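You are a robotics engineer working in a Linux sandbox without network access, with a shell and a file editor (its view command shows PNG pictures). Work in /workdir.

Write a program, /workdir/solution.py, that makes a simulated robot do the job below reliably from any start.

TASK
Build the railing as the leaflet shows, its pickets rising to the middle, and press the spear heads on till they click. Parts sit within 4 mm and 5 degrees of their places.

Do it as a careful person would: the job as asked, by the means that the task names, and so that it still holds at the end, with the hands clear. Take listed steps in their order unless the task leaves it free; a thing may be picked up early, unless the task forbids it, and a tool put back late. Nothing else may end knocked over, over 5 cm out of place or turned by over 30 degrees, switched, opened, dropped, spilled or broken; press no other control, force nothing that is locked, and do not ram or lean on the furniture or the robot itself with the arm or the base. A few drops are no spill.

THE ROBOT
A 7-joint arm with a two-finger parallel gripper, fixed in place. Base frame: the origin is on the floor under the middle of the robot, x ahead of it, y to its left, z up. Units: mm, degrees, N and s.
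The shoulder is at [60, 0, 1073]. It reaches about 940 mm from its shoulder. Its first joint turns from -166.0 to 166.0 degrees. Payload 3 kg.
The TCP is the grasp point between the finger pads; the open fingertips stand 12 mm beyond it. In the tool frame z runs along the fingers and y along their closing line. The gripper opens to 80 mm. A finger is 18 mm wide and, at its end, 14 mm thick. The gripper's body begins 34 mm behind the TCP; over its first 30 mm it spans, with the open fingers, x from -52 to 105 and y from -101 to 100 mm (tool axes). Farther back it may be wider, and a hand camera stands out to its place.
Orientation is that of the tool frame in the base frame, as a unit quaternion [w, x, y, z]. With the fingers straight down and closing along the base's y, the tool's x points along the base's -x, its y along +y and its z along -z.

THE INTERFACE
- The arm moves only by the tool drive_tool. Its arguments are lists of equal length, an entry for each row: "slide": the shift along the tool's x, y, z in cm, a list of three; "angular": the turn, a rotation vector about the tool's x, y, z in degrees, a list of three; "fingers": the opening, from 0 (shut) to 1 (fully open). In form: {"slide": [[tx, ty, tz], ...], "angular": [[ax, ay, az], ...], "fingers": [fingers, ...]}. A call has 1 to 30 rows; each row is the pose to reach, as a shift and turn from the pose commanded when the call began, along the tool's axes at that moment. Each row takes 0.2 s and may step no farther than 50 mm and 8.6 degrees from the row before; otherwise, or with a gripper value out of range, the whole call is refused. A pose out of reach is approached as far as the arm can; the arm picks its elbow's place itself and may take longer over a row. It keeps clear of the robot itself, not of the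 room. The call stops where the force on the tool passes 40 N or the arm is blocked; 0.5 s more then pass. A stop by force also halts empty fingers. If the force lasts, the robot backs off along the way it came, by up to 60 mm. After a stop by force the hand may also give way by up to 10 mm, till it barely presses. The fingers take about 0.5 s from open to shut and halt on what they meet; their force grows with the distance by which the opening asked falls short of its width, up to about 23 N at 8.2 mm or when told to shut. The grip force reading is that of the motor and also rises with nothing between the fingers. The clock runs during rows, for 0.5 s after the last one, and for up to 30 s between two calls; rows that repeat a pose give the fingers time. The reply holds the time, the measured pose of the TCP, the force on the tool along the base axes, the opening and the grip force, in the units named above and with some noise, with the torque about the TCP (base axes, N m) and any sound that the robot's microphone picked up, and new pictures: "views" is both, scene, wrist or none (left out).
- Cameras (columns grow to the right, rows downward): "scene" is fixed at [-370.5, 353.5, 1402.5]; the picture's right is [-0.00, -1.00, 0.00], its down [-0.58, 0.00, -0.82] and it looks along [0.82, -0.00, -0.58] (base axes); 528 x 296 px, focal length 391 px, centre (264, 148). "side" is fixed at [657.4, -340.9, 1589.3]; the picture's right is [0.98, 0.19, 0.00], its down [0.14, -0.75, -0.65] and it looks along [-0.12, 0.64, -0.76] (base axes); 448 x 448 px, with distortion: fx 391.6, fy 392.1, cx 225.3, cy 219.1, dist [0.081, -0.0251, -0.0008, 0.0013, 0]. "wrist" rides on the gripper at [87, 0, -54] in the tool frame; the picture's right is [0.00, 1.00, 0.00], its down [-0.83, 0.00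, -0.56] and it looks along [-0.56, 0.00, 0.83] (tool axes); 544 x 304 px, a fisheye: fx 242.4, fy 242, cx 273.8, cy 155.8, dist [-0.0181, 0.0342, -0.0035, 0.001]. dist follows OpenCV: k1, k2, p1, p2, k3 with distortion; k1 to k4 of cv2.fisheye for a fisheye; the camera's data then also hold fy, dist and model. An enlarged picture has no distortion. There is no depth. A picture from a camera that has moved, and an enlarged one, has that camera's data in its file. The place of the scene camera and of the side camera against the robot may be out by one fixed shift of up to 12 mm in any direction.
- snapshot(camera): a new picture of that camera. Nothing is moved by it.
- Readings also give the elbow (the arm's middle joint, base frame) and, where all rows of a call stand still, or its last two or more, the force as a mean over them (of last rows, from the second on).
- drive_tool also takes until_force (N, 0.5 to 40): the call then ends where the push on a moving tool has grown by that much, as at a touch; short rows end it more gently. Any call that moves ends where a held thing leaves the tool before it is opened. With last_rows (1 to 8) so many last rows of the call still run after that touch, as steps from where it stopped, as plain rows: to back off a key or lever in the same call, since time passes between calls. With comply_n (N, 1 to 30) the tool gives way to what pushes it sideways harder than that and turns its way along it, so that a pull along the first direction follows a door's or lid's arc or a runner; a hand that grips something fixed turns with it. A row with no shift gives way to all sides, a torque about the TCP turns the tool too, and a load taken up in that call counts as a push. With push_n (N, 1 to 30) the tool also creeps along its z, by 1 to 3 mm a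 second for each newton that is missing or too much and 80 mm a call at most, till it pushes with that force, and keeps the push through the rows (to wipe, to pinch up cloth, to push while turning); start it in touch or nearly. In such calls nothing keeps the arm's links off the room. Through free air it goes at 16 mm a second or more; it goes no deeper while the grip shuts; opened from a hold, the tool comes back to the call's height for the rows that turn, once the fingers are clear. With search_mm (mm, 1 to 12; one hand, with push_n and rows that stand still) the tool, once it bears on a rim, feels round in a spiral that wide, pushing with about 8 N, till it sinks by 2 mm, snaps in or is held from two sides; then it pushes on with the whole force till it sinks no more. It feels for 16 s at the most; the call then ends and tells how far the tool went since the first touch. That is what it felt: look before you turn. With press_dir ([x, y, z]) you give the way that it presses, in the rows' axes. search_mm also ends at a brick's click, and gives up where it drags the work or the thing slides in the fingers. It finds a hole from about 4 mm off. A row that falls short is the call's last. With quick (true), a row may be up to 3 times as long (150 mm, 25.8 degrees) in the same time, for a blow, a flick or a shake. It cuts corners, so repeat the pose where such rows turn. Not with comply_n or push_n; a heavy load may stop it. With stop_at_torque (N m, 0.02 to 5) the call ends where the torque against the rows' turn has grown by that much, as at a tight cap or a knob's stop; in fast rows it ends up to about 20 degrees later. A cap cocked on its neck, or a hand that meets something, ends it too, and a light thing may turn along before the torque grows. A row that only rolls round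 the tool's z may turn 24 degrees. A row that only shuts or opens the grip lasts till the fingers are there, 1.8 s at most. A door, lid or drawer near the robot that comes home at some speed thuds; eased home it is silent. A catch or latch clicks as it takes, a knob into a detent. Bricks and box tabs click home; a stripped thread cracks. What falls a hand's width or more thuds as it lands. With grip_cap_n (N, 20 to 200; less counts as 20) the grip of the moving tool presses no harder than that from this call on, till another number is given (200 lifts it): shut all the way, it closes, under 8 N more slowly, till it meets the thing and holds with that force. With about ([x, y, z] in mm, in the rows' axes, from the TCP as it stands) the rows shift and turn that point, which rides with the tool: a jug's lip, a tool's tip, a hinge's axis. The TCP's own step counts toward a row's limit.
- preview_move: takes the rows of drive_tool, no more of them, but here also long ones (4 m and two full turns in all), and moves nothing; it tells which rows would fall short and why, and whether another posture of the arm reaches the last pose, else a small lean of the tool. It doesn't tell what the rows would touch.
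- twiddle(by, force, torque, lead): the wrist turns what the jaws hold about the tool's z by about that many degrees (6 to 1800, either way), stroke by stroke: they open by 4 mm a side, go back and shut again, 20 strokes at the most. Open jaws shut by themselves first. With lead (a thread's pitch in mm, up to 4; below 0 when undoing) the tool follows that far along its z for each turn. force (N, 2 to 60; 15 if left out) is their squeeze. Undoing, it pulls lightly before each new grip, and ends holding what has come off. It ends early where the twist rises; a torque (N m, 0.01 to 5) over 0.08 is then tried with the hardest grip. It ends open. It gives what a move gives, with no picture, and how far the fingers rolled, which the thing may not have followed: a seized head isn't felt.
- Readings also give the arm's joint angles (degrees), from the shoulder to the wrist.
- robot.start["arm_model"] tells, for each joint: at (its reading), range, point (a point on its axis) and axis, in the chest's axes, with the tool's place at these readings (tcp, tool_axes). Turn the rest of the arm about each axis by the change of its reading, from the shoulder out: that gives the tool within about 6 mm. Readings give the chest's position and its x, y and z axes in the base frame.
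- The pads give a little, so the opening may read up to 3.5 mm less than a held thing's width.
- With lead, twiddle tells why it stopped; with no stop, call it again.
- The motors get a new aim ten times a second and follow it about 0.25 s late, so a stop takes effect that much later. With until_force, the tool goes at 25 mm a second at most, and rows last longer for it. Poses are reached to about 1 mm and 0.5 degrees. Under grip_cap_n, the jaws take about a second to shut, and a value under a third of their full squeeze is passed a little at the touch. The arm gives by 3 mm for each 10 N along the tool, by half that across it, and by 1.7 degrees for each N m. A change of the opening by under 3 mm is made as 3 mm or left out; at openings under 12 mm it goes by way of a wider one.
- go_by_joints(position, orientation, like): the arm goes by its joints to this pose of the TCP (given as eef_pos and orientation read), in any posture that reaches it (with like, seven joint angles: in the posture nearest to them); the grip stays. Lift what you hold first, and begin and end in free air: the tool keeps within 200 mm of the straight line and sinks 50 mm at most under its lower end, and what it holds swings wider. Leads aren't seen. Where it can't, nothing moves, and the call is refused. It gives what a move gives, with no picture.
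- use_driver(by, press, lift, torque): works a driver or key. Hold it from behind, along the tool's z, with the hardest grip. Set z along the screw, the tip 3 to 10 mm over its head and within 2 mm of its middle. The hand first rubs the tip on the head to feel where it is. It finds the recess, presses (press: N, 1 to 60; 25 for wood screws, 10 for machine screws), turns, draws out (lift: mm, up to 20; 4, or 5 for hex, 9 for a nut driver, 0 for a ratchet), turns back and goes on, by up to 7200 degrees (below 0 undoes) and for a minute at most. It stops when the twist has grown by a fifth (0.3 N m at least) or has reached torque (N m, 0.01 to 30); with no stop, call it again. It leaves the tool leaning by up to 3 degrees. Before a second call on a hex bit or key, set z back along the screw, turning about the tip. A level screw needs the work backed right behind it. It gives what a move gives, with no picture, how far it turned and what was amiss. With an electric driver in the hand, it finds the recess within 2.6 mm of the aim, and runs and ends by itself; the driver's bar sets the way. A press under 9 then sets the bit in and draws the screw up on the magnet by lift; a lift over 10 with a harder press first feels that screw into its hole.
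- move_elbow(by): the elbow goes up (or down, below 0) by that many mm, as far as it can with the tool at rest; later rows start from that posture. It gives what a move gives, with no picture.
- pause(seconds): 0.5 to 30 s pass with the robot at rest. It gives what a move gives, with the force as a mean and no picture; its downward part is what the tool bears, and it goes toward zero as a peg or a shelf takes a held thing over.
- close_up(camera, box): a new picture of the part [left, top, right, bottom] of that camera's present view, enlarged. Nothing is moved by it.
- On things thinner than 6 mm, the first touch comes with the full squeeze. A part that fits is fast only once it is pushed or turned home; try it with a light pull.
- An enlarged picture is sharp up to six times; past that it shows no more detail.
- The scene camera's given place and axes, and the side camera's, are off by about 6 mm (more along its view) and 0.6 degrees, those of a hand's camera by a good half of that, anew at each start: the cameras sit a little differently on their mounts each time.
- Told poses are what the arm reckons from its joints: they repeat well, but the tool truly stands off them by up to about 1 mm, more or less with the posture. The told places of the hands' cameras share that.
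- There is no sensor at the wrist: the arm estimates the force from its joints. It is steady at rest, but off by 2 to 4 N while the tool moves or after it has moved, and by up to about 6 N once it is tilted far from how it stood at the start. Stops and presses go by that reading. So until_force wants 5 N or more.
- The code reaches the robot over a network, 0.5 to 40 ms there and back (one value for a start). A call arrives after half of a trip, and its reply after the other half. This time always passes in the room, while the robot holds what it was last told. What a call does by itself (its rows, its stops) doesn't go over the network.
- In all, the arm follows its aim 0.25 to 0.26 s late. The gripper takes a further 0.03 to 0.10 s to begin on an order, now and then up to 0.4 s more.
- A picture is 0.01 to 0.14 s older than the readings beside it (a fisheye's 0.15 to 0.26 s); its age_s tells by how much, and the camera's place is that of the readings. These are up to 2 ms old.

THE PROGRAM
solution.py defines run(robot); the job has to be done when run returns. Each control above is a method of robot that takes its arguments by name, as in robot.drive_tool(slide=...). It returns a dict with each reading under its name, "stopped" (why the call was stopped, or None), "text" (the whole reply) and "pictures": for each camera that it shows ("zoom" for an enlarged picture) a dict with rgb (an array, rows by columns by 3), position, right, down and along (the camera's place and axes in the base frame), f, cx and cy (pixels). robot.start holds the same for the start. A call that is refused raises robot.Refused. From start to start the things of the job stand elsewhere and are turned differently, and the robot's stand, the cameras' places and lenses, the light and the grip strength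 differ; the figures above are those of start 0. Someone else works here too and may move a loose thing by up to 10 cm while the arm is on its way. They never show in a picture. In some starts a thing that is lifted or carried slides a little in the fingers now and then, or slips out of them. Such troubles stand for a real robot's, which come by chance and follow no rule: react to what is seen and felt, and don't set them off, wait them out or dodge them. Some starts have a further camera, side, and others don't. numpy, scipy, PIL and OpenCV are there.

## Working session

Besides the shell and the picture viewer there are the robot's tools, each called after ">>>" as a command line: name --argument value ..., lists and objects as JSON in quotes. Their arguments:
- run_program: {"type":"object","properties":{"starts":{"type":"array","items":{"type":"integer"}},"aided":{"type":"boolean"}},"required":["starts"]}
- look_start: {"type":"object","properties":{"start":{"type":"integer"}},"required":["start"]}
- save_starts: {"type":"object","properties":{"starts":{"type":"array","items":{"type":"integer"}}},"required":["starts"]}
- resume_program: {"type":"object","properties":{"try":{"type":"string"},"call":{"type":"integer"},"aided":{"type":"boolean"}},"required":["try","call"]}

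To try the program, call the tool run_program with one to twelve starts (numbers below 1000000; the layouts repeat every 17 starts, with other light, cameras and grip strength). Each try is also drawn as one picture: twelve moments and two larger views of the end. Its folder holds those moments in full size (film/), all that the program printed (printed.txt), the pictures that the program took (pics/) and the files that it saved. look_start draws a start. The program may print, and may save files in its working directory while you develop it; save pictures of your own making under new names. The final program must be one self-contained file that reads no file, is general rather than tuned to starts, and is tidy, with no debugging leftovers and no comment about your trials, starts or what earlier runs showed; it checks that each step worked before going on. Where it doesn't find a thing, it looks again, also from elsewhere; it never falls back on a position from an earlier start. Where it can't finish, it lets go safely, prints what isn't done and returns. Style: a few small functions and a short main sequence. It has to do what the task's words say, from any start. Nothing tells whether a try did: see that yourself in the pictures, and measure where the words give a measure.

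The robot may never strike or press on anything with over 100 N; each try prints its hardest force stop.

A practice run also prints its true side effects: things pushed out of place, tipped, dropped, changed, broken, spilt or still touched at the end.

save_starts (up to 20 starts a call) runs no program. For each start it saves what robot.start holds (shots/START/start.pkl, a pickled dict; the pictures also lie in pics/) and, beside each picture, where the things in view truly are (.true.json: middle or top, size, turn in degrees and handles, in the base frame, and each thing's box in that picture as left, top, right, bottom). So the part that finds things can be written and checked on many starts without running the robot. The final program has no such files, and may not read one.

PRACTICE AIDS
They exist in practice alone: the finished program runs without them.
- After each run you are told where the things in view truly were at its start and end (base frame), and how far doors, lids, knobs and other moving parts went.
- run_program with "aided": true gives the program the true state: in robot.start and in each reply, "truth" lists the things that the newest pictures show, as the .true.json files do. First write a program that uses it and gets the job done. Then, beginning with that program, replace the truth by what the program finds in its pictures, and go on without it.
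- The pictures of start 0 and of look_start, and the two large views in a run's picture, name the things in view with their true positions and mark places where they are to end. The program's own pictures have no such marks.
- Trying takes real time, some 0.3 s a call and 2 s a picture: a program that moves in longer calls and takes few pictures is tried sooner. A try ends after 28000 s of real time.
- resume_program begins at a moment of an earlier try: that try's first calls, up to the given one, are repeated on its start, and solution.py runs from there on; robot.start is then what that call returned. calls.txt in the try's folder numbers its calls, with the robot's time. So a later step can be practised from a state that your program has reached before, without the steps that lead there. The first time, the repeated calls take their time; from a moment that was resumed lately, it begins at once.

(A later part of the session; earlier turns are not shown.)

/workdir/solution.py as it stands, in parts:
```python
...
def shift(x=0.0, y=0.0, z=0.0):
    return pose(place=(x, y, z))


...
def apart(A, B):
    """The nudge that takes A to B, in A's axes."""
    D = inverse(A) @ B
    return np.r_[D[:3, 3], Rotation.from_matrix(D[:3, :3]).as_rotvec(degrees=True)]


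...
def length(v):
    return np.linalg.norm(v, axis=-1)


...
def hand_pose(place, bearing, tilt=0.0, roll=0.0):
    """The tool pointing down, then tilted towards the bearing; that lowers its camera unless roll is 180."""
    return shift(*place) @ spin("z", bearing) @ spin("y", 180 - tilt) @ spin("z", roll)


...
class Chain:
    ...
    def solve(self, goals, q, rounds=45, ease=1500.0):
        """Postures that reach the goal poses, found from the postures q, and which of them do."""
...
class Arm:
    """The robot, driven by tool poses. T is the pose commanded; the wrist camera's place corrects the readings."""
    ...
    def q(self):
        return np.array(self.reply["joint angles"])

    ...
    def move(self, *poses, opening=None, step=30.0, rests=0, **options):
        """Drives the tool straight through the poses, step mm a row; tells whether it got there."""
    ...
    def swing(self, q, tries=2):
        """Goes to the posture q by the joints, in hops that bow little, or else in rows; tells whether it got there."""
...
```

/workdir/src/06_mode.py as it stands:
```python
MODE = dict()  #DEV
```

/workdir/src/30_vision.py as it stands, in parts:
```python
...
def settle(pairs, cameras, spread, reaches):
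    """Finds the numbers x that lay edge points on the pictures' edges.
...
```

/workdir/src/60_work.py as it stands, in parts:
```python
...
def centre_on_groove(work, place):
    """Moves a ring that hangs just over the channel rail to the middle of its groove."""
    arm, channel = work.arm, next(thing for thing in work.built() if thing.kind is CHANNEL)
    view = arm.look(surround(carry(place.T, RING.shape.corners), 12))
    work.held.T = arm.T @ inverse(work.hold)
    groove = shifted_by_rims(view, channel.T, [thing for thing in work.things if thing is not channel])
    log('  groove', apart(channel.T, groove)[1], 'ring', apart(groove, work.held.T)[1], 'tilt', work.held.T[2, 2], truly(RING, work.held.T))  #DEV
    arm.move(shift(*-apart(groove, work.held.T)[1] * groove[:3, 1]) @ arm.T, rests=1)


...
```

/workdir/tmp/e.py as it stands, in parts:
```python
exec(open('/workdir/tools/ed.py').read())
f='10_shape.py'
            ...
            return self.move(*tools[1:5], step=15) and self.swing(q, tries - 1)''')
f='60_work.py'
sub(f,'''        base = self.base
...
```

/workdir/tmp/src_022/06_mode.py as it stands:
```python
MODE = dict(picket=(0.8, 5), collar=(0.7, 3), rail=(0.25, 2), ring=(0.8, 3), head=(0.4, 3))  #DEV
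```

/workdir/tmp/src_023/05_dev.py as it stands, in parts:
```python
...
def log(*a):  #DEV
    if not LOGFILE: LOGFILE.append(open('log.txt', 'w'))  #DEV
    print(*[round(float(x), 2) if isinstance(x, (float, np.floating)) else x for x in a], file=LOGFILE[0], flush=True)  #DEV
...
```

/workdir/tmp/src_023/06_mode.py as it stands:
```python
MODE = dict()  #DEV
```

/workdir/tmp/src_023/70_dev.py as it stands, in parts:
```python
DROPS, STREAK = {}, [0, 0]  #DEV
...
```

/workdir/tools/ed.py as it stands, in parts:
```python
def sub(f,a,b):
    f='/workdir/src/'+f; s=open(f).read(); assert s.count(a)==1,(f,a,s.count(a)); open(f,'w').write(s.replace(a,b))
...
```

```bash
cd /workdir && cat src/*.py > solution.py && cat >> solution.py <<'EOF'

def run(robot):
    arm=Arm(robot); rng=np.random.default_rng(1); out=[]
    for k in range(24):
        T=hand_pose((rng.uniform(400,520),rng.uniform(-250,400),1100),rng.uniform(-60,60),rng.choice([-10,10]))
        arm.swing(arm.chain.solve(T[None],arm.q[None])[0][0]); T=arm.T
        arm.move(shift(z=-70)@T,step=10,until_force=8); arm.reply=robot.pause(seconds=0.5)
        arm.move(arm.T@shift(y=rng.uniform(-1,1)),rests=1); P=[apart(arm.T,arm.measured)[:3]]
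        for j in range(7):
            if k%2: arm.reply=robot.pause(seconds=1.0)
            else: arm.move(rests=2)
            P.append(apart(arm.T,arm.measured)[:3])
        P=np.array(P); print(k,'pause' if k%2 else 'rows ','err0',P[0].round(1),'steps',length(np.diff(P,axis=0)).round(1),'end',P[-1].round(1))
EOF
```

```text
(no output)
```

>>> run_program --starts '[0]'

```text
start 0: the program ran to its end; ended at 383 s after 264 calls; force stops 0; side effects: none; picture: runs/032_start0/film.png
truly, at the start (base frame, mm): bottom rail middle [452.0, 371.0, 759.0], turned -43.0 degrees; short picket middle [247.0, 634.0, 830.0], turned -47.0 degrees; medium picket middle [333.0, 541.0, 840.0], turned -47.0 degrees; long picket middle [219.0, 665.0, 850.0], turned -47.0 degrees; medium picket middle [276.0, 603.0, 840.0], turned -47.0 degrees; short picket middle [304.0, 572.0, 830.0], turned -47.0 degrees; cast collar middle [223.0, 429.0, 765.0], turned -176.0 degrees; cast collar middle [582.0, 475.0, 765.0], turned 114.0 degrees; cast collar middle [137.0, 608.0, 765.0], turned -45.0 degrees; channel rail middle [347.0, 280.0, 759.0], turned -47.0 degrees; flat rail middle [306.0, 242.0, 756.0], turned -47.0 degrees; iron ring middle [639.0, 238.0, 774.0], turned -81.0 degrees; iron ring middle [694.0, 247.0, 774.0], turned -81.0 degrees; iron ring middle [652.0, 155.0, 774.0], turned -81.0 degrees; iron ring middle [707.0, 164.0, 774.0], turned -81.0 degrees; spear head middle [575.0, -51.0, 749.0], turned -25.0 degrees
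truly, at the end (base frame, mm): bottom rail middle [452.0, 371.0, 759.0], turned -43.0 degrees; short picket middle [247.0, 634.0, 830.0], turned -47.0 degrees; medium picket middle [333.0, 541.0, 840.0], turned -47.0 degrees; long picket middle [219.0, 665.0, 850.0], turned -47.0 degrees; medium picket middle [276.0, 603.0, 840.0], turned -47.0 degrees; short picket middle [304.0, 572.0, 830.0], turned -47.0 degrees; cast collar middle [223.0, 429.0, 765.0], turned -176.0 degrees; cast collar middle [582.0, 475.0, 765.0], turned 114.0 degrees; cast collar middle [137.0, 608.0, 765.0], turned -45.0 degrees; channel rail middle [347.0, 280.0, 759.0], turned -47.0 degrees; flat rail middle [306.0, 242.0, 756.0], turned -47.0 degrees; iron ring middle [639.0, 238.0, 774.0], turned -81.0 degrees; iron ring middle [694.0, 247.0, 774.0], turned -81.0 degrees; iron ring middle [652.0, 155.0, 774.0], turned -81.0 degrees; iron ring middle [707.0, 164.0, 774.0], turned -81.0 degrees; spear head middle [575.0, -51.0, 749.0], turned -25.0 degrees
0 rows  err0 [0.  0.8 0.2] steps [0. 0. 0. 0. 0. 0. 0.] end [0.  0.8 0.2]
1 pause err0 [ 0.2 -0.1 -0. ] steps [0. 0. 0. 0. 0. 0. 0.] end [ 0.2 -0.1 -0. ]
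2 rows  err0 [ 0.2 -0.4 -0. ] steps [0. 0. 0. 0. 0. 0. 0.] end [ 0.2 -0.4 -0. ]
3 pause err0 [-0.2  0.1 -0.2] steps [0. 0. 0. 0. 0. 0. 0.] end [-0.2  0.1 -0.2]
4 rows  err0 [-0.1  0.2  0.1] steps [0. 0. 0. 0. 0. 0. 0.] end [-0.1  0.2  0.1]
5 pause err0 [ 0.2  0.2 -0.5] steps [0. 0. 0. 0. 0. 0. 0.] end [ 0.2  0.2 -0.5]
6 rows  err0 [-0.1  0.5  0.1] steps [0.1 0.1 0.1 0.1 0.  0.  0. ] end [-0.1  0.5  0.1]
7 pause err0 [ 0.4 -0.5 -0.1] steps [0.  0.  0.  0.  0.1 0.1 0. ] end [ 0.4 -0.5 -0.1]
8 rows  err0 [ 0.2 -0.1 -0.2] steps [0. 0. 0. 0. 0. 0. 0.] end [ 0.2 -0.1 -0.2]
9 pause err0 [-0.1  0.2 -0.1] steps [0.1 0.  0.1 0.1 0.  0.  0. ] end [-0.   0.  -0.1]
10 rows  err0 [-0.6 -0.1 -0.6] steps [0.1 0.1 0.1 0.  0.  0.  0. ] end [-0.6 -0.2 -0.6]
11 pause err0 [-0.2 -0.5 -0.1] steps [0.8 0.1 0.  0.  0.  0.  0. ] end [ 0.4  0.  -0.1]
12 rows  err0 [-0.5 -0.2  0.2] steps [0.1 0.  0.  0.  0.  0.  0. ] end [-0.5 -0.2  0.3]
13 pause err0 [-0.2 -0.1  0.1] steps [0. 0. 0. 0. 0. 0. 0.] end [-0.2 -0.1  0.1]
14 rows  err0 [ 0.2 -0.4 -0.4] steps [0. 0. 0. 0. 0. 0. 0.] end [ 0.2 -0.4 -0.4]
15 pause err0 [-0.  -0.  -0.2] steps [0.1 0.  0.  0.  0.  0.  0. ] end [-0.1 -0.1 -0.2]
16 rows  err0 [ 0.  -0.3 -0.2] steps [0.1 0.  0.  0.  0.  0.1 0. ] end [ 0.  -0.3 -0.2]
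17 pause err0 [-0.  -0.2  0.1] steps [0. 0. 0. 0. 0. 0. 0.] end [-0.  -0.2  0.1]
18 rows  err0 [-0.3  0.3 -0.2] steps [0.1 0.  0.  0.  0.  0.  0. ] end [-0.2  0.3 -0.1]
19 pause err0 [-0.2  0.1  0.1] steps [0. 0. 0. 0. 0. 0. 0.] end [-0.2  0.1  0.1]
20 rows  err0 [-0.2  0.2 -0.1] steps [0. 0. 0. 0. 0. 0. 0.] end [-0.2  0.2 -0.1]
21 pause err0 [ 0.2  0.1 -0.4] steps [0. 0. 0. 0. 0. 0. 0.] end [ 0.2  0.1 -0.4]
22 rows  err0 [ 0.3 -0.1  0.2] steps [0. 0. 0. 0. 0. 0. 0.] end [ 0.3 -0.1  0.2]
23 pause err0 [ 0.4  0.3 -0.3] steps [0.  0.  0.1 0.1 0.  0.  0. ] end [ 0.4  0.3 -0.3]
```

```bash
cd /workdir && python - <<'EOF'
exec(open('tools/ed.py').read())
sub('60_work.py','''    arm.move(shift(*-apart(groove, work.held.T)[1] * groove[:3, 1]) @ arm.T, rests=1)
''','''    for _ in range(4):
        aside = apart(groove, arm.measured @ inverse(work.hold))[1]
        if abs(aside) > 0.4:
            arm.move(shift(*-aside * groove[:3, 1]) @ arm.T, rests=9)
    if DROPS.get('groove') and DROPS['groove'].pop(0): arm.move(shift(*DROPS['rng'].choice([-4, 4]) * groove[:3, 1]) @ arm.T, rests=3); log('INJECT groove')  #DEV
''')
sub('60_work.py','''"""Moves a ring that hangs just over the channel rail to the middle of its groove."""''','''"""Moves a ring that hangs just over the channel rail to the middle of its groove, and lets the hand settle."""''')
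EOF
echo "MODE = dict(groove=(1.0, 4))  #DEV" > src/06_mode.py; bash tools/build.sh
```

```text
1844 solution.py
```

>>> run_program --starts '[108,109,110,111,112,113,114,115]' --aided true

```text
start 108: the program ran to its end; ended at 1141 s after 671 calls; force stops 0; side effects: none; picture: runs/033_start108/film.png
truly, at the start (base frame, mm): bottom rail middle [466.0, 570.0, 759.0], turned 47.0 degrees; short picket middle [339.0, 789.0, 830.0], turned -68.0 degrees; medium picket middle [386.0, 672.0, 840.0], turned -68.0 degrees; long picket middle [324.0, 828.0, 850.0], turned -68.0 degrees; medium picket middle [355.0, 750.0, 840.0], turned -68.0 degrees; short picket middle [371.0, 711.0, 830.0], turned -68.0 degrees; cast collar middle [242.0, 669.0, 765.0], turned 129.0 degrees; cast collar middle [225.0, 490.0, 765.0], turned 4.0 degrees; cast collar middle [130.0, 515.0, 765.0], turned -95.0 degrees; channel rail middle [374.0, 352.0, 759.0], turned -51.0 degrees; flat rail middle [330.0, 317.0, 756.0], turned -51.0 degrees; iron ring middle [622.0, 198.0, 774.0], turned -55.0 degrees; iron ring middle [667.0, 230.0, 774.0], turned -55.0 degrees; iron ring middle [670.0, 129.0, 774.0], turned -55.0 degrees; iron ring middle [716.0, 161.0, 774.0], turned -55.0 degrees; spear head middle [653.0, 340.0, 749.0], turned 22.0 degrees
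truly, at the end (base frame, mm): bottom rail middle [466.0, 570.0, 759.0], turned 47.0 degrees; short picket middle [378.0, 477.0, 837.0], turned -43.0 degrees; medium picket middle [509.0, 617.0, 847.0], turned -43.0 degrees; long picket middle [465.0, 570.0, 857.0], turned -133.0 degrees; medium picket middle [422.0, 523.0, 847.0], turned -133.0 degrees; short picket middle [553.0, 664.0, 837.0], turned -133.0 degrees; cast collar middle [553.0, 664.0, 803.0], turned 47.0 degrees; cast collar middle [379.0, 477.0, 803.0], turned 47.0 degrees; cast collar middle [465.0, 571.0, 803.0], turned 137.0 degrees; channel rail middle [466.0, 570.0, 833.0], turned -133.0 degrees; flat rail middle [465.0, 571.0, 887.0], turned -133.0 degrees; iron ring middle [487.0, 593.0, 859.0], turned 47.0 degrees; iron ring middle [531.0, 640.0, 859.0], turned 47.0 degrees; iron ring middle [400.0, 500.0, 859.0], turned 47.0 degrees; iron ring middle [444.0, 547.0, 859.0], turned -133.0 degrees; spear head middle [465.0, 570.0, 971.0], turned -43.0 degrees

start 109: the program ran to its end; ended at 1117 s after 559 calls; force stops 0; side effects: none; picture: runs/033_start109/film.png
truly, at the start (base frame, mm): bottom rail middle [518.0, 454.0, 759.0], turned 138.0 degrees; short picket middle [279.0, 749.0, 830.0], turned -81.0 degrees; medium picket middle [299.0, 624.0, 840.0], turned -81.0 degrees; long picket middle [272.0, 790.0, 850.0], turned -81.0 degrees; medium picket middle [286.0, 707.0, 840.0], turned -81.0 degrees; short picket middle [293.0, 666.0, 830.0], turned -81.0 degrees; cast collar middle [132.0, 559.0, 765.0], turned 8.0 degrees; cast collar middle [59.0, 640.0, 765.0], turned 20.0 degrees; cast collar middle [347.0, 452.0, 765.0], turned -150.0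 degrees; channel rail middle [320.0, 319.0, 759.0], turned -41.0 degrees; flat rail middle [283.0, 277.0, 756.0], turned -41.0 degrees; iron ring middle [661.0, 257.0, 774.0], turned -43.0 degrees; iron ring middle [699.0, 298.0, 774.0], turned -43.0 degrees; iron ring middle [722.0, 200.0, 774.0], turned -43.0 degrees; iron ring middle [761.0, 241.0, 774.0], turned -43.0 degrees; spear head middle [427.0, 135.0, 749.0], turned -73.0 degrees
truly, at the end (base frame, mm): bottom rail middle [518.0, 454.0, 759.0], turned 138.0 degrees; short picket middle [424.0, 540.0, 837.0], turned 47.0 degrees; medium picket middle [565.0, 410.0, 847.0], turned -43.0 degrees; long picket middle [518.0, 454.0, 857.0], turned -43.0 degrees; medium picket middle [471.0, 497.0, 847.0], turned -42.0 degrees; short picket middle [612.0, 367.0, 837.0], turned -133.0 degrees; cast collar middle [424.0, 540.0, 803.0], turned 47.0 degrees; cast collar middle [612.0, 368.0, 803.0], turned -43.0 degrees; cast collar middle [518.0, 455.0, 803.0], turned 137.0 degrees; channel rail middle [517.0, 454.0, 833.0], turned -43.0 degrees; flat rail middle [283.0, 277.0, 756.0], turned -41.0 degrees; iron ring middle [590.0, 388.0, 859.0], turned -43.0 degrees; iron ring middle [448.0, 518.0, 859.0], turned 138.0 degrees; iron ring middle [626.0, 444.0, 746.0], turned 145.0 degrees; iron ring middle [540.0, 432.0, 859.0], turned 139.0 degrees; spear head middle [427.0, 135.0, 749.0], turned -73.0 degrees
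Stopped because a ring is not where it was. Not done: ring, flat rail, spear head, spear head, spear head, spear head, spear head.

start 110: the program ran to its end; ended at 1081 s after 636 calls; force stops 0; side effects: none; picture: runs/033_start110/film.png
truly, at the start (base frame, mm): bottom rail middle [386.0, 490.0, 759.0], turned -49.0 degrees; short picket middle [229.0, 838.0, 830.0], turned -45.0 degrees; medium picket middle [318.0, 749.0, 840.0], turned -45.0 degrees; long picket middle [199.0, 868.0, 850.0], turned -45.0 degrees; medium picket middle [258.0, 808.0, 840.0], turned -45.0 degrees; short picket middle [288.0, 779.0, 830.0], turned -45.0 degrees; cast collar middle [156.0, 779.0, 765.0], turned 95.0 degrees; cast collar middle [207.0, 644.0, 765.0], turned -54.0 degrees; cast collar middle [70.0, 562.0, 765.0], turned 148.0 degrees; channel rail middle [237.0, 461.0, 759.0], turned -46.0 degrees; flat rail middle [196.0, 422.0, 756.0], turned -46.0 degrees; iron ring middle [604.0, 395.0, 774.0], turned -67.0 degrees; iron ring middle [656.0, 417.0, 774.0], turned -67.0 degrees; iron ring middle [637.0, 318.0, 774.0], turned -67.0 degrees; iron ring middle [688.0, 339.0, 774.0], turned -67.0 degrees; spear head middle [477.0, 265.0, 749.0], turned 21.0 degrees
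truly, at the end (base frame, mm): bottom rail middle [386.0, 490.0, 759.0], turned -49.0 degrees; short picket middle [471.0, 394.0, 837.0], turned 41.0 degrees; medium picket middle [344.0, 538.0, 847.0], turned 41.0 degrees; long picket middle [386.0, 490.0, 857.0], turned 41.0 degrees; medium picket middle [428.0, 442.0, 847.0], turned 41.0 degrees; short picket middle [302.0, 586.0, 837.0], turned -49.0 degrees; cast collar middle [470.0, 394.0, 803.0], turned -140.0 degrees; cast collar middle [386.0, 490.0, 803.0], turned -139.0 degrees; cast collar middle [302.0, 587.0, 803.0], turned 131.0 degrees; channel rail middle [386.0, 491.0, 833.0], turned 131.0 degrees; flat rail middle [386.0, 490.0, 887.0], turned -49.0 degrees; iron ring middle [450.0, 418.0, 859.0], turned -52.0 degrees; iron ring middle [407.0, 467.0, 859.0], turned 131.0 degrees; iron ring middle [324.0, 562.0, 859.0], turned -49.0 degrees; iron ring middle [365.0, 514.0, 859.0], turned 132.0 degrees; spear head middle [471.0, 393.0, 931.0], turned -49.0 degrees

start 111: the program ran to its end; ended at 421 s after 213 calls; force stops 0; side effects: none; picture: runs/033_start111/film.png
truly, at the start (base frame, mm): bottom rail middle [582.0, 165.0, 759.0], turned -88.0 degrees; short picket middle [615.0, 604.0, 830.0], turned -111.0 degrees; medium picket middle [570.0, 486.0, 840.0], turned -111.0 degrees; long picket middle [629.0, 643.0, 850.0], turned -111.0 degrees; medium picket middle [600.0, 565.0, 840.0], turned -111.0 degrees; short picket middle [585.0, 526.0, 830.0], turned -111.0 degrees; cast collar middle [387.0, 520.0, 765.0], turned -6.0 degrees; cast collar middle [375.0, 423.0, 765.0], turned 40.0 degrees; cast collar middle [732.0, 250.0, 765.0], turned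 -148.0 degrees; channel rail middle [461.0, 208.0, 759.0], turned -93.0 degrees; flat rail middle [405.0, 211.0, 756.0], turned -93.0 degrees; iron ring middle [597.0, -61.0, 774.0], turned -87.0 degrees; iron ring middle [653.0, -58.0, 774.0], turned -87.0 degrees; iron ring middle [602.0, -145.0, 774.0], turned -87.0 degrees; iron ring middle [658.0, -142.0, 774.0], turned -87.0 degrees; spear head middle [715.0, 0.0, 749.0], turned 111.0 degrees
truly, at the end (base frame, mm): bottom rail middle [582.0, 165.0, 759.0], turned -88.0 degrees; short picket middle [588.0, 37.0, 837.0], turned -88.0 degrees; medium picket middle [580.0, 228.0, 847.0], turned -87.0 degrees; long picket middle [629.0, 643.0, 850.0], turned -111.0 degrees; medium picket middle [586.0, 101.0, 847.0], turned -88.0 degrees; short picket middle [577.0, 293.0, 837.0], turned -88.0 degrees; cast collar middle [387.0, 520.0, 765.0], turned -6.0 degrees; cast collar middle [375.0, 423.0, 765.0], turned 40.0 degrees; cast collar middle [732.0, 250.0, 765.0], turned -148.0 degrees; channel rail middle [461.0, 208.0, 759.0], turned -93.0 degrees; flat rail middle [405.0, 211.0, 756.0], turned -93.0 degrees; iron ring middle [597.0, -61.0, 774.0], turned -87.0 degrees; iron ring middle [653.0, -58.0, 774.0], turned -87.0 degrees; iron ring middle [602.0, -145.0, 774.0], turned -87.0 degrees; iron ring middle [658.0, -142.0, 774.0], turned -87.0 degrees; spear head middle [715.0, 0.0, 749.0], turned 111.0 degrees
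Stopped because no long picket is in sight and within reach. Not done: long picket, collar, collar, collar, channel rail, ring, ring, ring, ring, flat rail, spear head, spear head, spear head, spear head, spear head.

start 112: the program ran to its end; ended at 1243 s after 726 calls; force stops 0; side effects: none; picture: runs/033_start112/film.png
truly, at the start (base frame, mm): bottom rail middle [731.0, 43.0, 759.0], turned 95.0 degrees; short picket middle [750.0, 420.0, 830.0], turned -77.0 degrees; medium picket middle [778.0, 297.0, 840.0], turned -77.0 degrees; long picket middle [740.0, 461.0, 850.0], turned -77.0 degrees; medium picket middle [759.0, 379.0, 840.0], turned -77.0 degrees; short picket middle [769.0, 338.0, 830.0], turned -77.0 degrees; cast collar middle [582.0, 558.0, 765.0], turned -80.0 degrees; cast collar middle [644.0, 332.0, 765.0], turned -103.0 degrees; cast collar middle [574.0, 467.0, 765.0], turned 149.0 degrees; channel rail middle [532.0, 148.0, 759.0], turned -92.0 degrees; flat rail middle [476.0, 150.0, 756.0], turned -92.0 degrees; iron ring middle [689.0, -197.0, 774.0], turned -107.0 degrees; iron ring middle [743.0, -213.0, 774.0], turned -107.0 degrees; iron ring middle [665.0, -278.0, 774.0], turned -107.0 degrees; iron ring middle [719.0, -294.0, 774.0], turned -107.0 degrees; spear head middle [595.0, -4.0, 749.0], turned -30.0 degrees
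truly, at the end (base frame, mm): bottom rail middle [731.0, 43.0, 759.0], turned 95.0 degrees; short picket middle [720.0, 170.0, 837.0], turned 5.0 degrees; medium picket middle [737.0, -21.0, 847.0], turned -85.0 degrees; long picket middle [731.0, 43.0, 857.0], turned 5.0 degrees; medium picket middle [725.0, 107.0, 847.0], turned -85.0 degrees; short picket middle [742.0, -85.0, 837.0], turned -85.0 degrees; cast collar middle [731.0, 43.0, 803.0], turned -85.0 degrees; cast collar middle [720.0, 170.0, 803.0], turned -175.0 degrees; cast collar middle [742.0, -85.0, 803.0], turned 95.0 degrees; channel rail middle [731.0, 43.0, 833.0], turned -85.0 degrees; flat rail middle [731.0, 42.0, 887.0], turned -85.0 degrees; iron ring middle [729.0, 74.0, 859.0], turned 96.0 degrees; iron ring middle [734.0, 12.0, 859.0], turned -85.0 degrees; iron ring middle [740.0, -54.0, 859.0], turned -85.0 degrees; iron ring middle [723.0, 139.0, 859.0], turned -84.0 degrees; spear head middle [719.0, 170.0, 931.0], turned 95.0 degrees

start 113: the program ran to its end; ended at 1294 s after 761 calls; force stops 0; side effects: none; picture: runs/033_start113/film.png
truly, at the start (base frame, mm): bottom rail middle [558.0, 582.0, 759.0], turned -137.0 degrees; short picket middle [315.0, 710.0, 830.0], turned -58.0 degrees; medium picket middle [383.0, 603.0, 840.0], turned -58.0 degrees; long picket middle [293.0, 745.0, 850.0], turned -58.0 degrees; medium picket middle [338.0, 674.0, 840.0], turned -58.0 degrees; short picket middle [360.0, 639.0, 830.0], turned -58.0 degrees; cast collar middle [188.0, 626.0, 765.0], turned -72.0 degrees; cast collar middle [277.0, 546.0, 765.0], turned 16.0 degrees; cast collar middle [433.0, 744.0, 765.0], turned 77.0 degrees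; channel rail middle [467.0, 374.0, 759.0], turned -47.0 degrees; flat rail middle [426.0, 336.0, 756.0], turned -47.0 degrees; iron ring middle [757.0, 307.0, 774.0], turned -45.0 degrees; iron ring middle [796.0, 346.0, 774.0], turned -45.0 degrees; iron ring middle [816.0, 247.0, 774.0], turned -45.0 degrees; iron ring middle [856.0, 287.0, 774.0], turned -45.0 degrees; spear head middle [623.0, 98.0, 749.0], turned 137.0 degrees
truly, at the end (base frame, mm): bottom rail middle [558.0, 582.0, 759.0], turned -137.0 degrees; short picket middle [465.0, 494.0, 837.0], turned -137.0 degrees; medium picket middle [605.0, 626.0, 847.0], turned -137.0 degrees; long picket middle [558.0, 581.0, 857.0], turned -46.0 degrees; medium picket middle [512.0, 537.0, 847.0], turned -47.0 degrees; short picket middle [651.0, 670.0, 837.0], turned -47.0 degrees; cast collar middle [652.0, 670.0, 803.0], turned -47.0 degrees; cast collar middle [558.0, 581.0, 803.0], turned -46.0 degrees; cast collar middle [465.0, 494.0, 803.0], turned 41.0 degrees; channel rail middle [558.0, 581.0, 833.0], turned -137.0 degrees; flat rail middle [558.0, 582.0, 887.0], turned -137.0 degrees; iron ring middle [627.0, 647.0, 859.0], turned 42.0 degrees; iron ring middle [535.0, 560.0, 859.0], turned -135.0 degrees; iron ring middle [490.0, 516.0, 859.0], turned -137.0 degrees; iron ring middle [582.0, 603.0, 859.0], turned -135.0 degrees; spear head middle [651.0, 670.0, 931.0], turned -136.0 degrees

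start 114: the program ran to its end; ended at 1313 s after 788 calls; force stops 0; side effects: none; picture: runs/033_start114/film.png
truly, at the start (base frame, mm): bottom rail middle [527.0, 486.0, 759.0], turned -45.0 degrees; short picket middle [304.0, 731.0, 830.0], turned -61.0 degrees; medium picket middle [366.0, 621.0, 840.0], turned -61.0 degrees; long picket middle [283.0, 768.0, 850.0], turned -61.0 degrees; medium picket middle [325.0, 694.0, 840.0], turned -61.0 degrees; short picket middle [345.0, 658.0, 830.0], turned -61.0 degrees; cast collar middle [604.0, 697.0, 765.0], turned -51.0 degrees; cast collar middle [185.0, 538.0, 765.0], turned 117.0 degrees; cast collar middle [162.0, 627.0, 765.0], turned 160.0 degrees; channel rail middle [460.0, 340.0, 759.0], turned -25.0 degrees; flat rail middle [435.0, 290.0, 756.0], turned -25.0 degrees; iron ring middle [671.0, 331.0, 774.0], turned -49.0 degrees; iron ring middle [713.0, 368.0, 774.0], turned -49.0 degrees; iron ring middle [726.0, 268.0, 774.0], turned -49.0 degrees; iron ring middle [768.0, 305.0, 774.0], turned -49.0 degrees; spear head middle [641.0, 52.0, 749.0], turned 171.0 degrees
truly, at the end (base frame, mm): bottom rail middle [527.0, 486.0, 759.0], turned -45.0 degrees; short picket middle [617.0, 396.0, 837.0], turned 135.0 degrees; medium picket middle [482.0, 532.0, 847.0], turned -45.0 degrees; long picket middle [527.0, 486.0, 857.0], turned -135.0 degrees; medium picket middle [572.0, 441.0, 847.0], turned -45.0 degrees; short picket middle [436.0, 577.0, 837.0], turned -45.0 degrees; cast collar middle [527.0, 487.0, 803.0], turned -44.0 degrees; cast collar middle [617.0, 396.0, 803.0], turned 45.0 degrees; cast collar middle [436.0, 576.0, 803.0], turned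 135.0 degrees; channel rail middle [526.0, 486.0, 833.0], turned 135.0 degrees; flat rail middle [527.0, 487.0, 887.0], turned 135.0 degrees; iron ring middle [594.0, 419.0, 859.0], turned -45.0 degrees; iron ring middle [504.0, 509.0, 859.0], turned -45.0 degrees; iron ring middle [459.0, 555.0, 859.0], turned -45.0 degrees; iron ring middle [550.0, 464.0, 859.0], turned 135.0 degrees; spear head middle [617.0, 395.0, 931.0], turned -45.0 degrees

start 115: the program ran to its end; ended at 1144 s after 653 calls; force stops 0; side effects: none; picture: runs/033_start115/film.png
truly, at the start (base frame, mm): bottom rail middle [531.0, 533.0, 759.0], turned -119.0 degrees; short picket middle [351.0, 757.0, 830.0], turned -77.0 degrees; medium picket middle [380.0, 634.0, 840.0], turned -77.0 degrees; long picket middle [342.0, 798.0, 850.0], turned -77.0 degrees; medium picket middle [361.0, 716.0, 840.0], turned -77.0 degrees; short picket middle [370.0, 675.0, 830.0], turned -77.0 degrees; cast collar middle [229.0, 658.0, 765.0], turned 131.0 degrees; cast collar middle [179.0, 712.0, 765.0], turned 97.0 degrees; cast collar middle [149.0, 483.0, 765.0], turned 141.0 degrees; channel rail middle [342.0, 328.0, 759.0], turned -44.0 degrees; flat rail middle [303.0, 288.0, 756.0], turned -44.0 degrees; iron ring middle [618.0, 181.0, 774.0], turned -45.0 degrees; iron ring middle [658.0, 221.0, 774.0], turned -45.0 degrees; iron ring middle [678.0, 122.0, 774.0], turned -45.0 degrees; iron ring middle [717.0, 162.0, 774.0], turned -45.0 degrees; spear head middle [540.0, 190.0, 749.0], turned 52.0 degrees
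truly, at the end (base frame, mm): bottom rail middle [531.0, 533.0, 759.0], turned -119.0 degrees; short picket middle [468.0, 421.0, 837.0], turned -119.0 degrees; medium picket middle [563.0, 589.0, 847.0], turned -119.0 degrees; long picket middle [531.0, 533.0, 857.0], turned -120.0 degrees; medium picket middle [500.0, 477.0, 847.0], turned -119.0 degrees; short picket middle [593.0, 645.0, 837.0], turned -120.0 degrees; cast collar middle [593.0, 645.0, 803.0], turned 60.0 degrees; cast collar middle [531.0, 533.0, 803.0], turned -31.0 degrees; cast collar middle [468.0, 421.0, 803.0], turned -29.0 degrees; channel rail middle [532.0, 533.0, 833.0], turned 61.0 degrees; flat rail middle [531.0, 533.0, 887.0], turned -119.0 degrees; iron ring middle [516.0, 505.0, 859.0], turned -119.0 degrees; iron ring middle [578.0, 617.0, 859.0], turned 61.0 degrees; iron ring middle [547.0, 561.0, 859.0], turned -119.0 degrees; iron ring middle [486.0, 450.0, 859.0], turned -119.0 degrees; spear head middle [593.0, 645.0, 931.0], turned -120.0 degrees
```

```bash
cd /workdir; grep -v "   mv\|   pic" runs/033_start111/log.txt | cut -c1-170 | head -130
```

```text
rail [np.float32(0.29508635)]
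rail [np.float32(0.7729859)]
find leaflet 1 [0.63]
  found leaflet 0.63 True [ 905.5  -116.36  870.76] 0.26 
find picket stand 1 [0.88]
  found picket stand 0.88 True [599.69 563.19 756.56] 0.26 
slots [0.58 0.72 0.62 0.75 0.63] [[ 0.33  0.07 -0.19]
 [ 0.32  0.03 -0.31]
 [ 0.05 -0.02  0.24]
 [ 0.02  0.32  0.07]
 [-0.04  0.23  0.02]]
find channel rail 1 [0.6  0.59 0.5  0.52]
  found channel rail 0.6 False [460.25 207.08 758.1 ] 0.26 TRUE [-0.8 -0.9 -0.9] tilt 0
find flat rail 1 [0.88]
  found flat rail 0.88 True [404.46 209.36 755.61] 0.26 TRUE [-0.5 -1.6 -0.4] tilt 0
find ring 4 [0.75 0.81 0.8  0.72]
  found ring 0.81 True [596.88 -63.01 772.79] 89.98 TRUE [-0.1 -2.  -1.2] tilt 90
  found ring 0.8 True [ 601.73 -146.99  772.65] 89.98 TRUE [-0.3 -2.  -1.3] tilt 90
  found ring 0.75 True [652.98 -59.77 772.8 ] 89.94 TRUE [-0.  -1.8 -1.2] tilt 90
  found ring 0.72 True [ 657.82 -143.65  772.64] 89.96 TRUE [-0.2 -1.7 -1.4] tilt 90
find ring stand 1 [0.3  0.73]
  found ring stand 0.73 True [ 627.1  -103.49  746.13] 0.26 
find trestle 1 [0.61]
  found trestle 0.61 True [431.48 208.06 746.07] 0.26 
find collar 3 [0.8  0.76 0.77]
  found collar 0.8 True [731.39 247.78 764.6 ] 0.26 TRUE [-0.6 -2.2 -0.4] tilt 0
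  found collar 0.77 True [386.78 518.26 764.45] 0.26 TRUE [-0.2 -1.7 -0.5] tilt 0
  found collar 0.76 True [374.34 421.5  764.7 ] 0.26 TRUE [-0.7 -1.5 -0.3] tilt 0
find spear head 5 [0.71 0.44 0.69 0.43 0.73 0.46 0.61 0.38 0.72 0.33]
  found spear head 0.73 True [814.38 170.7  748.08] 88.99 
  found spear head 0.72 True [349.2   99.93 748.08] 89.0 
  found spear head 0.71 True [714.59  -1.8  748.24] 89.0 TRUE [-0.4 -1.8 -0.8] tilt 89
  found spear head 0.69 True [ 556.71 -231.54  748.03] 89.0 
  found spear head 0.61 True [ 571.32 -295.81  748.06] 89.0 
things {} z 739.04 cpu 77.88
transfer short picket grip 0 0.17 0.05 tops 75 71 goal [128.   0.  12.]
  locate short picket 0.94 [ 0.66 -0.14  0.01 -0.    0.    0.08] TRUE [ 0.3 -1.3 -0.9] tilt 0
  held short picket 0.91 [-0.18  0.05  0.84  0.07 -0.15 -0.  ] TRUE [-0.5 -0.7 -0. ] tilt 0
  base 0.71 [ 0.4  -0.03  0.01  0.    0.    0.04]
  held short picket 0.92 [-0.09  0.02  0.05  0.   -0.07  0.  ] TRUE [ 0.  -0.6  0. ] tilt 0
  base 0.82 [-0.02 -0.12 -0.01  0.    0.   -0.01]
  lower short picket low 0.0 rise 26
  base 0.98 [ 0.07  0.23 -0.1   0.    0.   -0.04]
  sits short picket 0.96 [-0.6  -0.37  0.37  0.02  0.36  0.  ] share 0.98 TRUE [ 0.2 -1.9 -0.6] tilt 0
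transfer medium picket grip 0 0.08 0.09 tops 75 71 goal [64.  0. 12.]
  locate medium picket 0.98 [ 0.35 -0.02  0.02  0.04  0.   -0.41] TRUE [ 0.3 -0.9 -0.9] tilt 0
  held medium picket 0.9 [-0.    0.06  0.83  0.06  0.05 -0.  ] TRUE [-0.2 -0.9 -0.4] tilt 0
  base 0.75 [-0.09 -0.05 -0.14  0.    0.    0.  ]
  held medium picket 0.9 [ 0.01  0.01  0.   -0.   -0.04  0.  ] TRUE [-0.3 -1.2 -0.5] tilt 0
  base 0.86 [ 0.36 -0.01 -0.14  0.    0.   -0.02]
  lower medium picket low 0.0 rise 26
  base 0.98 [ 0.22  0.3  -0.09  0.    0.   -0.02]
  sits medium picket 0.97 [-0.9   0.05  0.53  0.02  0.35  0.11] share 0.97 TRUE [-0.6 -0.9 -0.6] tilt 0
transfer medium picket grip 3 0.19 0.19 tops 75 71 goal [-64.   0.  12.]
  locate medium picket 0.96 [ 0.61 -0.07  0.03 -0.03  0.    0.34] TRUE [-0.  -1.  -0.9] tilt 0
  held medium picket 0.94 [ 0.21  0.05  0.19  0.01  0.04 -0.01] TRUE [ 0.1 -1.1 -0.1] tilt 0
  base 0.89 [ 0.61  0.2  -0.18 -0.    0.    0.01]
  held medium picket 0.92 [-0.04  0.01  0.03 -0.02 -0.04  0.  ] TRUE [-0.1 -0.7 -0.5] tilt 0
  base 0.95 [ 0.62 -0.12 -0.16  0.    0.    0.02]
  lower medium picket low 0.0 rise 26
  base 0.96 [-0.13  0.07 -0.18  0.    0.   -0.04]
  sits medium picket 0.97 [-0.95 -0.35  0.83  0.02  0.47 -0.03] share 0.97 TRUE [-0.5 -1.3 -0.7] tilt 0
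transfer short picket grip 16 1.99 1.75 tops 75 71 goal [-128.    0.   12.]
  locate short picket 0.96 [0.85 0.15 0.02 0.   0.   0.01] TRUE [-0.3 -0.5 -0.9] tilt 0
  held short picket 0.9 [ 0.75  0.12  0.66  0.02 -0.11  0.11] TRUE [-0.1 -1.2  0.4] tilt 0
  base 0.87 [ 0.08 -0.07 -0.02  0.    0.   -0.04]
  held short picket 0.86 [-0.03 -0.05  0.12  0.    0.01  0.02] TRUE [-0.6 -1.2 -0.1] tilt 0
  base 0.87 [ 0.31  0.02  0.01  0.    0.   -0.01]
  lower short picket low 0.0 rise 26
  base 0.94 [-0.38  0.15  0.18  0.    0.   -0.05]
  sits short picket 0.95 [-0.29 -0.09  0.58  0.01  0.34  0.05] share 0.97 TRUE [-0.2 -0.9 -0.6] tilt 0
TROUBLE no long picket is in sight and within reach
  base 0.87 [-1.12  0.12  0.46  0.    0.   -0.06]
  sits long picket 0.02 [-2.76 -1.49 -0.53 -0.54  0.42 -0.46] share 0.06 
slots [0.01 0.02 0.01 0.06 0.64] [[0.08 0.01 0.29]]
things {} z 738.72 cpu 167.93
TROUBLE no long picket is in sight and within reach
  base 0.89 [-1.14  0.17  0.47  0.    0.01 -0.03]
  sits long picket 0.02 [-1.94 -2.33  0.92 -0.96  0.53  0.18] share 0.07 
slots [0.01 0.01 0.02 0.03 0.68] [[-0.02 -0.08  0.26]]
things {} z 738.72 cpu 223.77
TROUBLE no long picket is in sight and within reach
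  base 0.88 [-1.03  0.06  0.41  0.    0.   -0.05]
  sits long picket 0.02 [-2.37 -1.6  -0.18 -0.32  0.64 -0.2 ] share 0.06 
slots [0.01 0.01 0.02 0.05 0.7 ] [[0.02 0.02 0.33]]
things {} z 738.72 cpu 270.58
TROUBLE no long picket is in sight and within reach
end 420.5 297.49
```

>>> save_starts --starts '[111,109,9]'

```text
shots/111: start.pkl, pics/000_scene.true.json, pics/000_wrist.true.json, pics/000_side.true.json
shots/109: start.pkl, pics/000_scene.true.json, pics/000_wrist.true.json, pics/000_side.true.json
shots/9: start.pkl, pics/000_scene.true.json, pics/000_wrist.true.json, pics/000_side.true.json
```

```bash
cd /workdir && export OMP_NUM_THREADS=1 OPENBLAS_NUM_THREADS=1 && sed -n 28,81p src/40_chain.py; cat exp/p1.py exp/w4.py; ls shots; grep -h "transfer.*picket" runs/*_start{9,26,43,60,77,94}/log.txt 2>/dev/null | cut -c1-100
```

```text
    def links(self, q):
        """How each link has moved from the model's posture."""
        angles = np.radians(q - self.at)[..., None, None]
        turns = np.eye(4) + np.sin(angles) * self.twists + (1 - np.cos(angles)) * (self.twists @ self.twists)
        return np.stack(list(itertools.accumulate(turns.swapaxes(0, 1), np.matmul)), 1)

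    def tools(self, q):
        return self.links(q)[:, -1] @ self.tool

    def balls(self, q):
        """The centres of balls that fill the arm from its elbow to its hand."""
        links = self.links(q)[:, self.ball_links]
        return np.einsum("njab,jb->nja", links[..., :3, :3], self.ball_centres) + links[..., :3, 3]

    def strain(self, q):
        """The awkwardness of postures (joints near their ends, elbow aside), and its gradient."""
        low, high = np.exp((self.low - q) / 12), np.exp((q - self.high) / 12)
        aside = q * np.array([0, 0, 1, 0, 0.1, 0, 0]) / 90 ** 2 * 0.3
        return (low + high + aside * q).sum(-1), (high - low) / 12 + 2 * aside

    def solve(self, goals, q, rounds=45, ease=1500.0):
        """Postures that reach the goal poses, found from the postures q, and which of them do."""
        q = np.array(q, float)
        for k in range(rounds):
            links = self.links(q)
            tool = links[:, -1] @ self.tool
            axes = np.einsum("njab,jb->nja", links[..., :3, :3], self.axes)
            points = np.einsum("njab,jb->nja", links[..., :3, :3], self.points) + links[..., :3, 3]
            J = np.radians(np.concatenate([np.cross(axes, tool[:, None, :3, 3] - points), 200 * axes], 2))
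            turn = Rotation.from_matrix(goals[:, :3, :3] @ tool[:, :3, :3].transpose(0, 2, 1)).as_rotvec()
            miss = np.c_[goals[:, :3, 3] - tool[:, :3, 3], 200 * turn]
            drift = -self.strain(q)[1] * ease * (k < rounds - 8)
            drift /= np.maximum(1, abs(drift).max(1, keepdims=True) / 4)
            damping = (0.002 + 0.003 * length(miss))[:, None, None] * np.eye(6)
            wanted = miss - np.einsum("nja,nj->na", J, drift)
            step = drift + (J @ np.linalg.solve(J.transpose(0, 2, 1) @ J + damping, wanted[..., None]))[..., 0]
            q = np.clip(q + step / np.maximum(1, abs(step).max(1, keepdims=True) / 20), self.low + 1, self.high - 1)
        return q, length(miss) < 0.5

    def seeds(self, goals):
        """For each goal, postures to search from: the wrist straight, or turned to either side."""
        bearing = heading((goals[:, :3, 3] - self.shoulder).T)
        found = []
        for swing, elbow, twist in ((0, 0, 0), (-20, 25, 100), (20, -25, -100)):
            q = np.tile([0.0, 20, elbow, 110, twist, 50, 0], (len(goals), 1))
            q[:, 0] = bearing + swing
            off = self.tools(q)[:, :3, :3].transpose(0, 2, 1) @ goals[:, :3, :3]
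            roll = np.degrees(np.arctan2(off[:, 1, 0] - off[:, 0, 1], off[:, 0, 0] + off[:, 1, 1]))
            middle = (self.low[6] + self.high[6]) / 2
            q[:, 6] = np.clip(middle + wrap(roll - middle), self.low[6] + 10, self.high[6] - 10)
            found.append(q)
        return np.stack(found, 1)


exec(open('/workdir/exp/data.py').read())
def log(*a): pass
class Tb(Table):
    failed=[]
    def __init__(s,T,half,centre): s.T,s.half,s.centre=T,half,centre
def scene(n):
    inv,*tb=pickle.load(open(f'/workdir/tmp/inv{n}.pkl','rb')); st=pickle.load(open(f'/workdir/shots/{n}/start.pkl','rb'))
    things=[Thing(KINDS[k],T) for k,T in inv]
    for t in things:
        if t.kind is LEAFLET and t.T[:2,1]@t.T[:2,3]<0: t.T=level(t.T,LEAFLET)@spin('z',180)@inverse(level(t.T,LEAFLET))@t.T
    return Chain(st),Tb(*tb),things,[p['position'] for k,p in st['pictures'].items() if k!='wrist']
def desc(l,room):
    tool=l.place.T@l.hold; low=room.lift(tool,l.grip.opening)
    return f"t{np.degrees(np.arccos(-tool[2,2]))*(-1 if tool[2,0]>0 else 1):.0f} c{l.cost:.1f} lo{low:.0f}"
def simulate(chain,tb,things,poles,say=print):
    base=things[0]; steps=design(base); ok=True
    R=lambda *w: Room(chain,tb,[t for t in things if t not in w],poles)
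    at=lambda t: Place(t.kind,t.T,30*(t.kind in PICKETS))
    q=chain.at; ghosts=[]
    for step in steps:
        ghosts+=[(p.kind.shape,p.T) for p in step]; kind=step[0].kind
        for t in [t for t in things if t.kind is kind and kind not in PICKETS]:
            fut=Room(chain,tb,[o for o in things if o is not t and o.kind not in PICKETS]+ghosts,poles)
            if not lanes(fut,at(t),GRIPS[kind]):
                picks=lanes(R(t),at(t),GRIPS[kind]); fut=Room(chain,tb,[o for o in things]+ghosts,poles)
                plans=[(picks[g].cost+l.cost,picks[g],l) for h in halts(fut,kind) for g,l in lanes(fut,h,list(picks)).items()]
                if plans: c,a,b=min(plans,key=lambda e:e[0]); say('  stage',kind.name,desc(a,R(t)),desc(b,R(t))); t.T=b.place.T
                else: say('  cannot stage',kind.name,len(picks))
    for step in steps:
        line=''; todo=sorted(step,key=lambda p:-length(p.T[:2,3]-chain.shoulder[:2])); n=0
        while todo:
            place=todo[0]; n+=1
            kind=place.kind; puts=lanes(R(),place,GRIPS[kind]); loose=[t for t in things if t.kind is kind and not t.place]
            picks={t:lanes(R(t),at(t),list(puts)) for t in loose}
            plans=[(l.cost+puts[g].cost,t,l,puts[g]) for t in loose for g,l in picks[t].items()]
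            if not plans:
                picks={t:lanes(R(t),at(t),GRIPS[kind]) for t in loose}
                on=by_way_of_halts(R(),kind,GRIPS[kind],puts)
                plans=[(l.cost+on[g].cost,t,l,on[g]) for t in loose for g,l in picks[t].items() if g in on]
            if not plans or n>15:
                line+=f' [FAIL puts {len(puts)} picks {[len(p) for p in picks.values()]} r {[round(length(t.middle[:2]-chain.shoulder[:2])) for t in loose]}]'
                loose[0].T=place.T; loose[0].place=place; todo.pop(0); ok=False; continue
            c,t,a,b=min(plans,key=lambda e:e[0])
            w1=R().route(q,a.q,80,None); w2=R(t).route(a.q,b.q,round(a.grip.width),(kind.shape,inverse(a.hold)))
            line+=f' |g{GRIPS[kind].index(a.grip)} {desc(a,R(t))}>{desc(b,R(t))}'+('' if w1 else ' NOWAY1')+('' if w2 else ' NOWAY2'); q=b.q
            t.T=b.place.T
            if b.place is place: t.place=place; todo.pop(0)
            else: line+=' HALT'
        say(kind.name[-6:],line)
    return ok
if __name__=='__main__':
  for n in eval(sys.argv[1]):
    t0=time.time(); print('== layout',n); simulate(*scene(n),lambda *a:print(*a,flush=True)); print(round(time.time()-t0),'s')
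exec(open('/workdir/exp/w.py').read())
def chain_plan(w,kind,n=5):
    places=[p for s in w.steps for p in open_places(w,s) if p.kind is kind]
    for _ in range(n):
        t0=time.time()
        t,on=choose(w,places)
        if t is None: print("   none",[len(ways_to(w,t,GRIPS[kind])) for t in w.loose(kind)]); return False
        a=min(ways_to(w,t,on).values(),key=lambda l:l.cost+on[l.grip].cost); b=on[a.grip]
        r=w.room(w.others(t)).route(a.q,b.q,round(a.grip.width),(kind.shape,inverse(a.hold)))
        print('  ',desc(a),'>',desc(b),'goal' if b.place.base else ('halt',b.place.T[:3,3].round(),b.place.T[2,2].round()),'' if r else 'NO ROUTE',round(time.time()-t0),flush=True); t.T=b.place.T
        if b.place.base: return True
if __name__=='__main__':
  for run,pic,kind in (('55',42,MEDIUM),('73',105,RING),('75',123,RING)):
    print(run); chain_plan(work_at('/workdir/runs/019_start'+run,pic)[0],kind)
0
1
10
1002
101
103
105
109
11
111
12
13
14
15
16
17
18
19
2
3
4
5
50011
6
7
8
9
transfer short picket grip 0 0.14 0.05 tops 75 71 goal [128.   0.  12.]
transfer medium picket grip 0 0.08 0.09 tops 75 71 goal [64.  0. 12.]
transfer long picket grip 5 0.35 0.25 tops 75 71 goal [ 0.  0. 12.]
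transfer medium picket grip 1 0.16 0.18 tops 75 71 goal [-64.   0.  12.]
transfer short picket grip 3 0.2 0.22 tops 75 71 goal [-128.    0.   12.]
```

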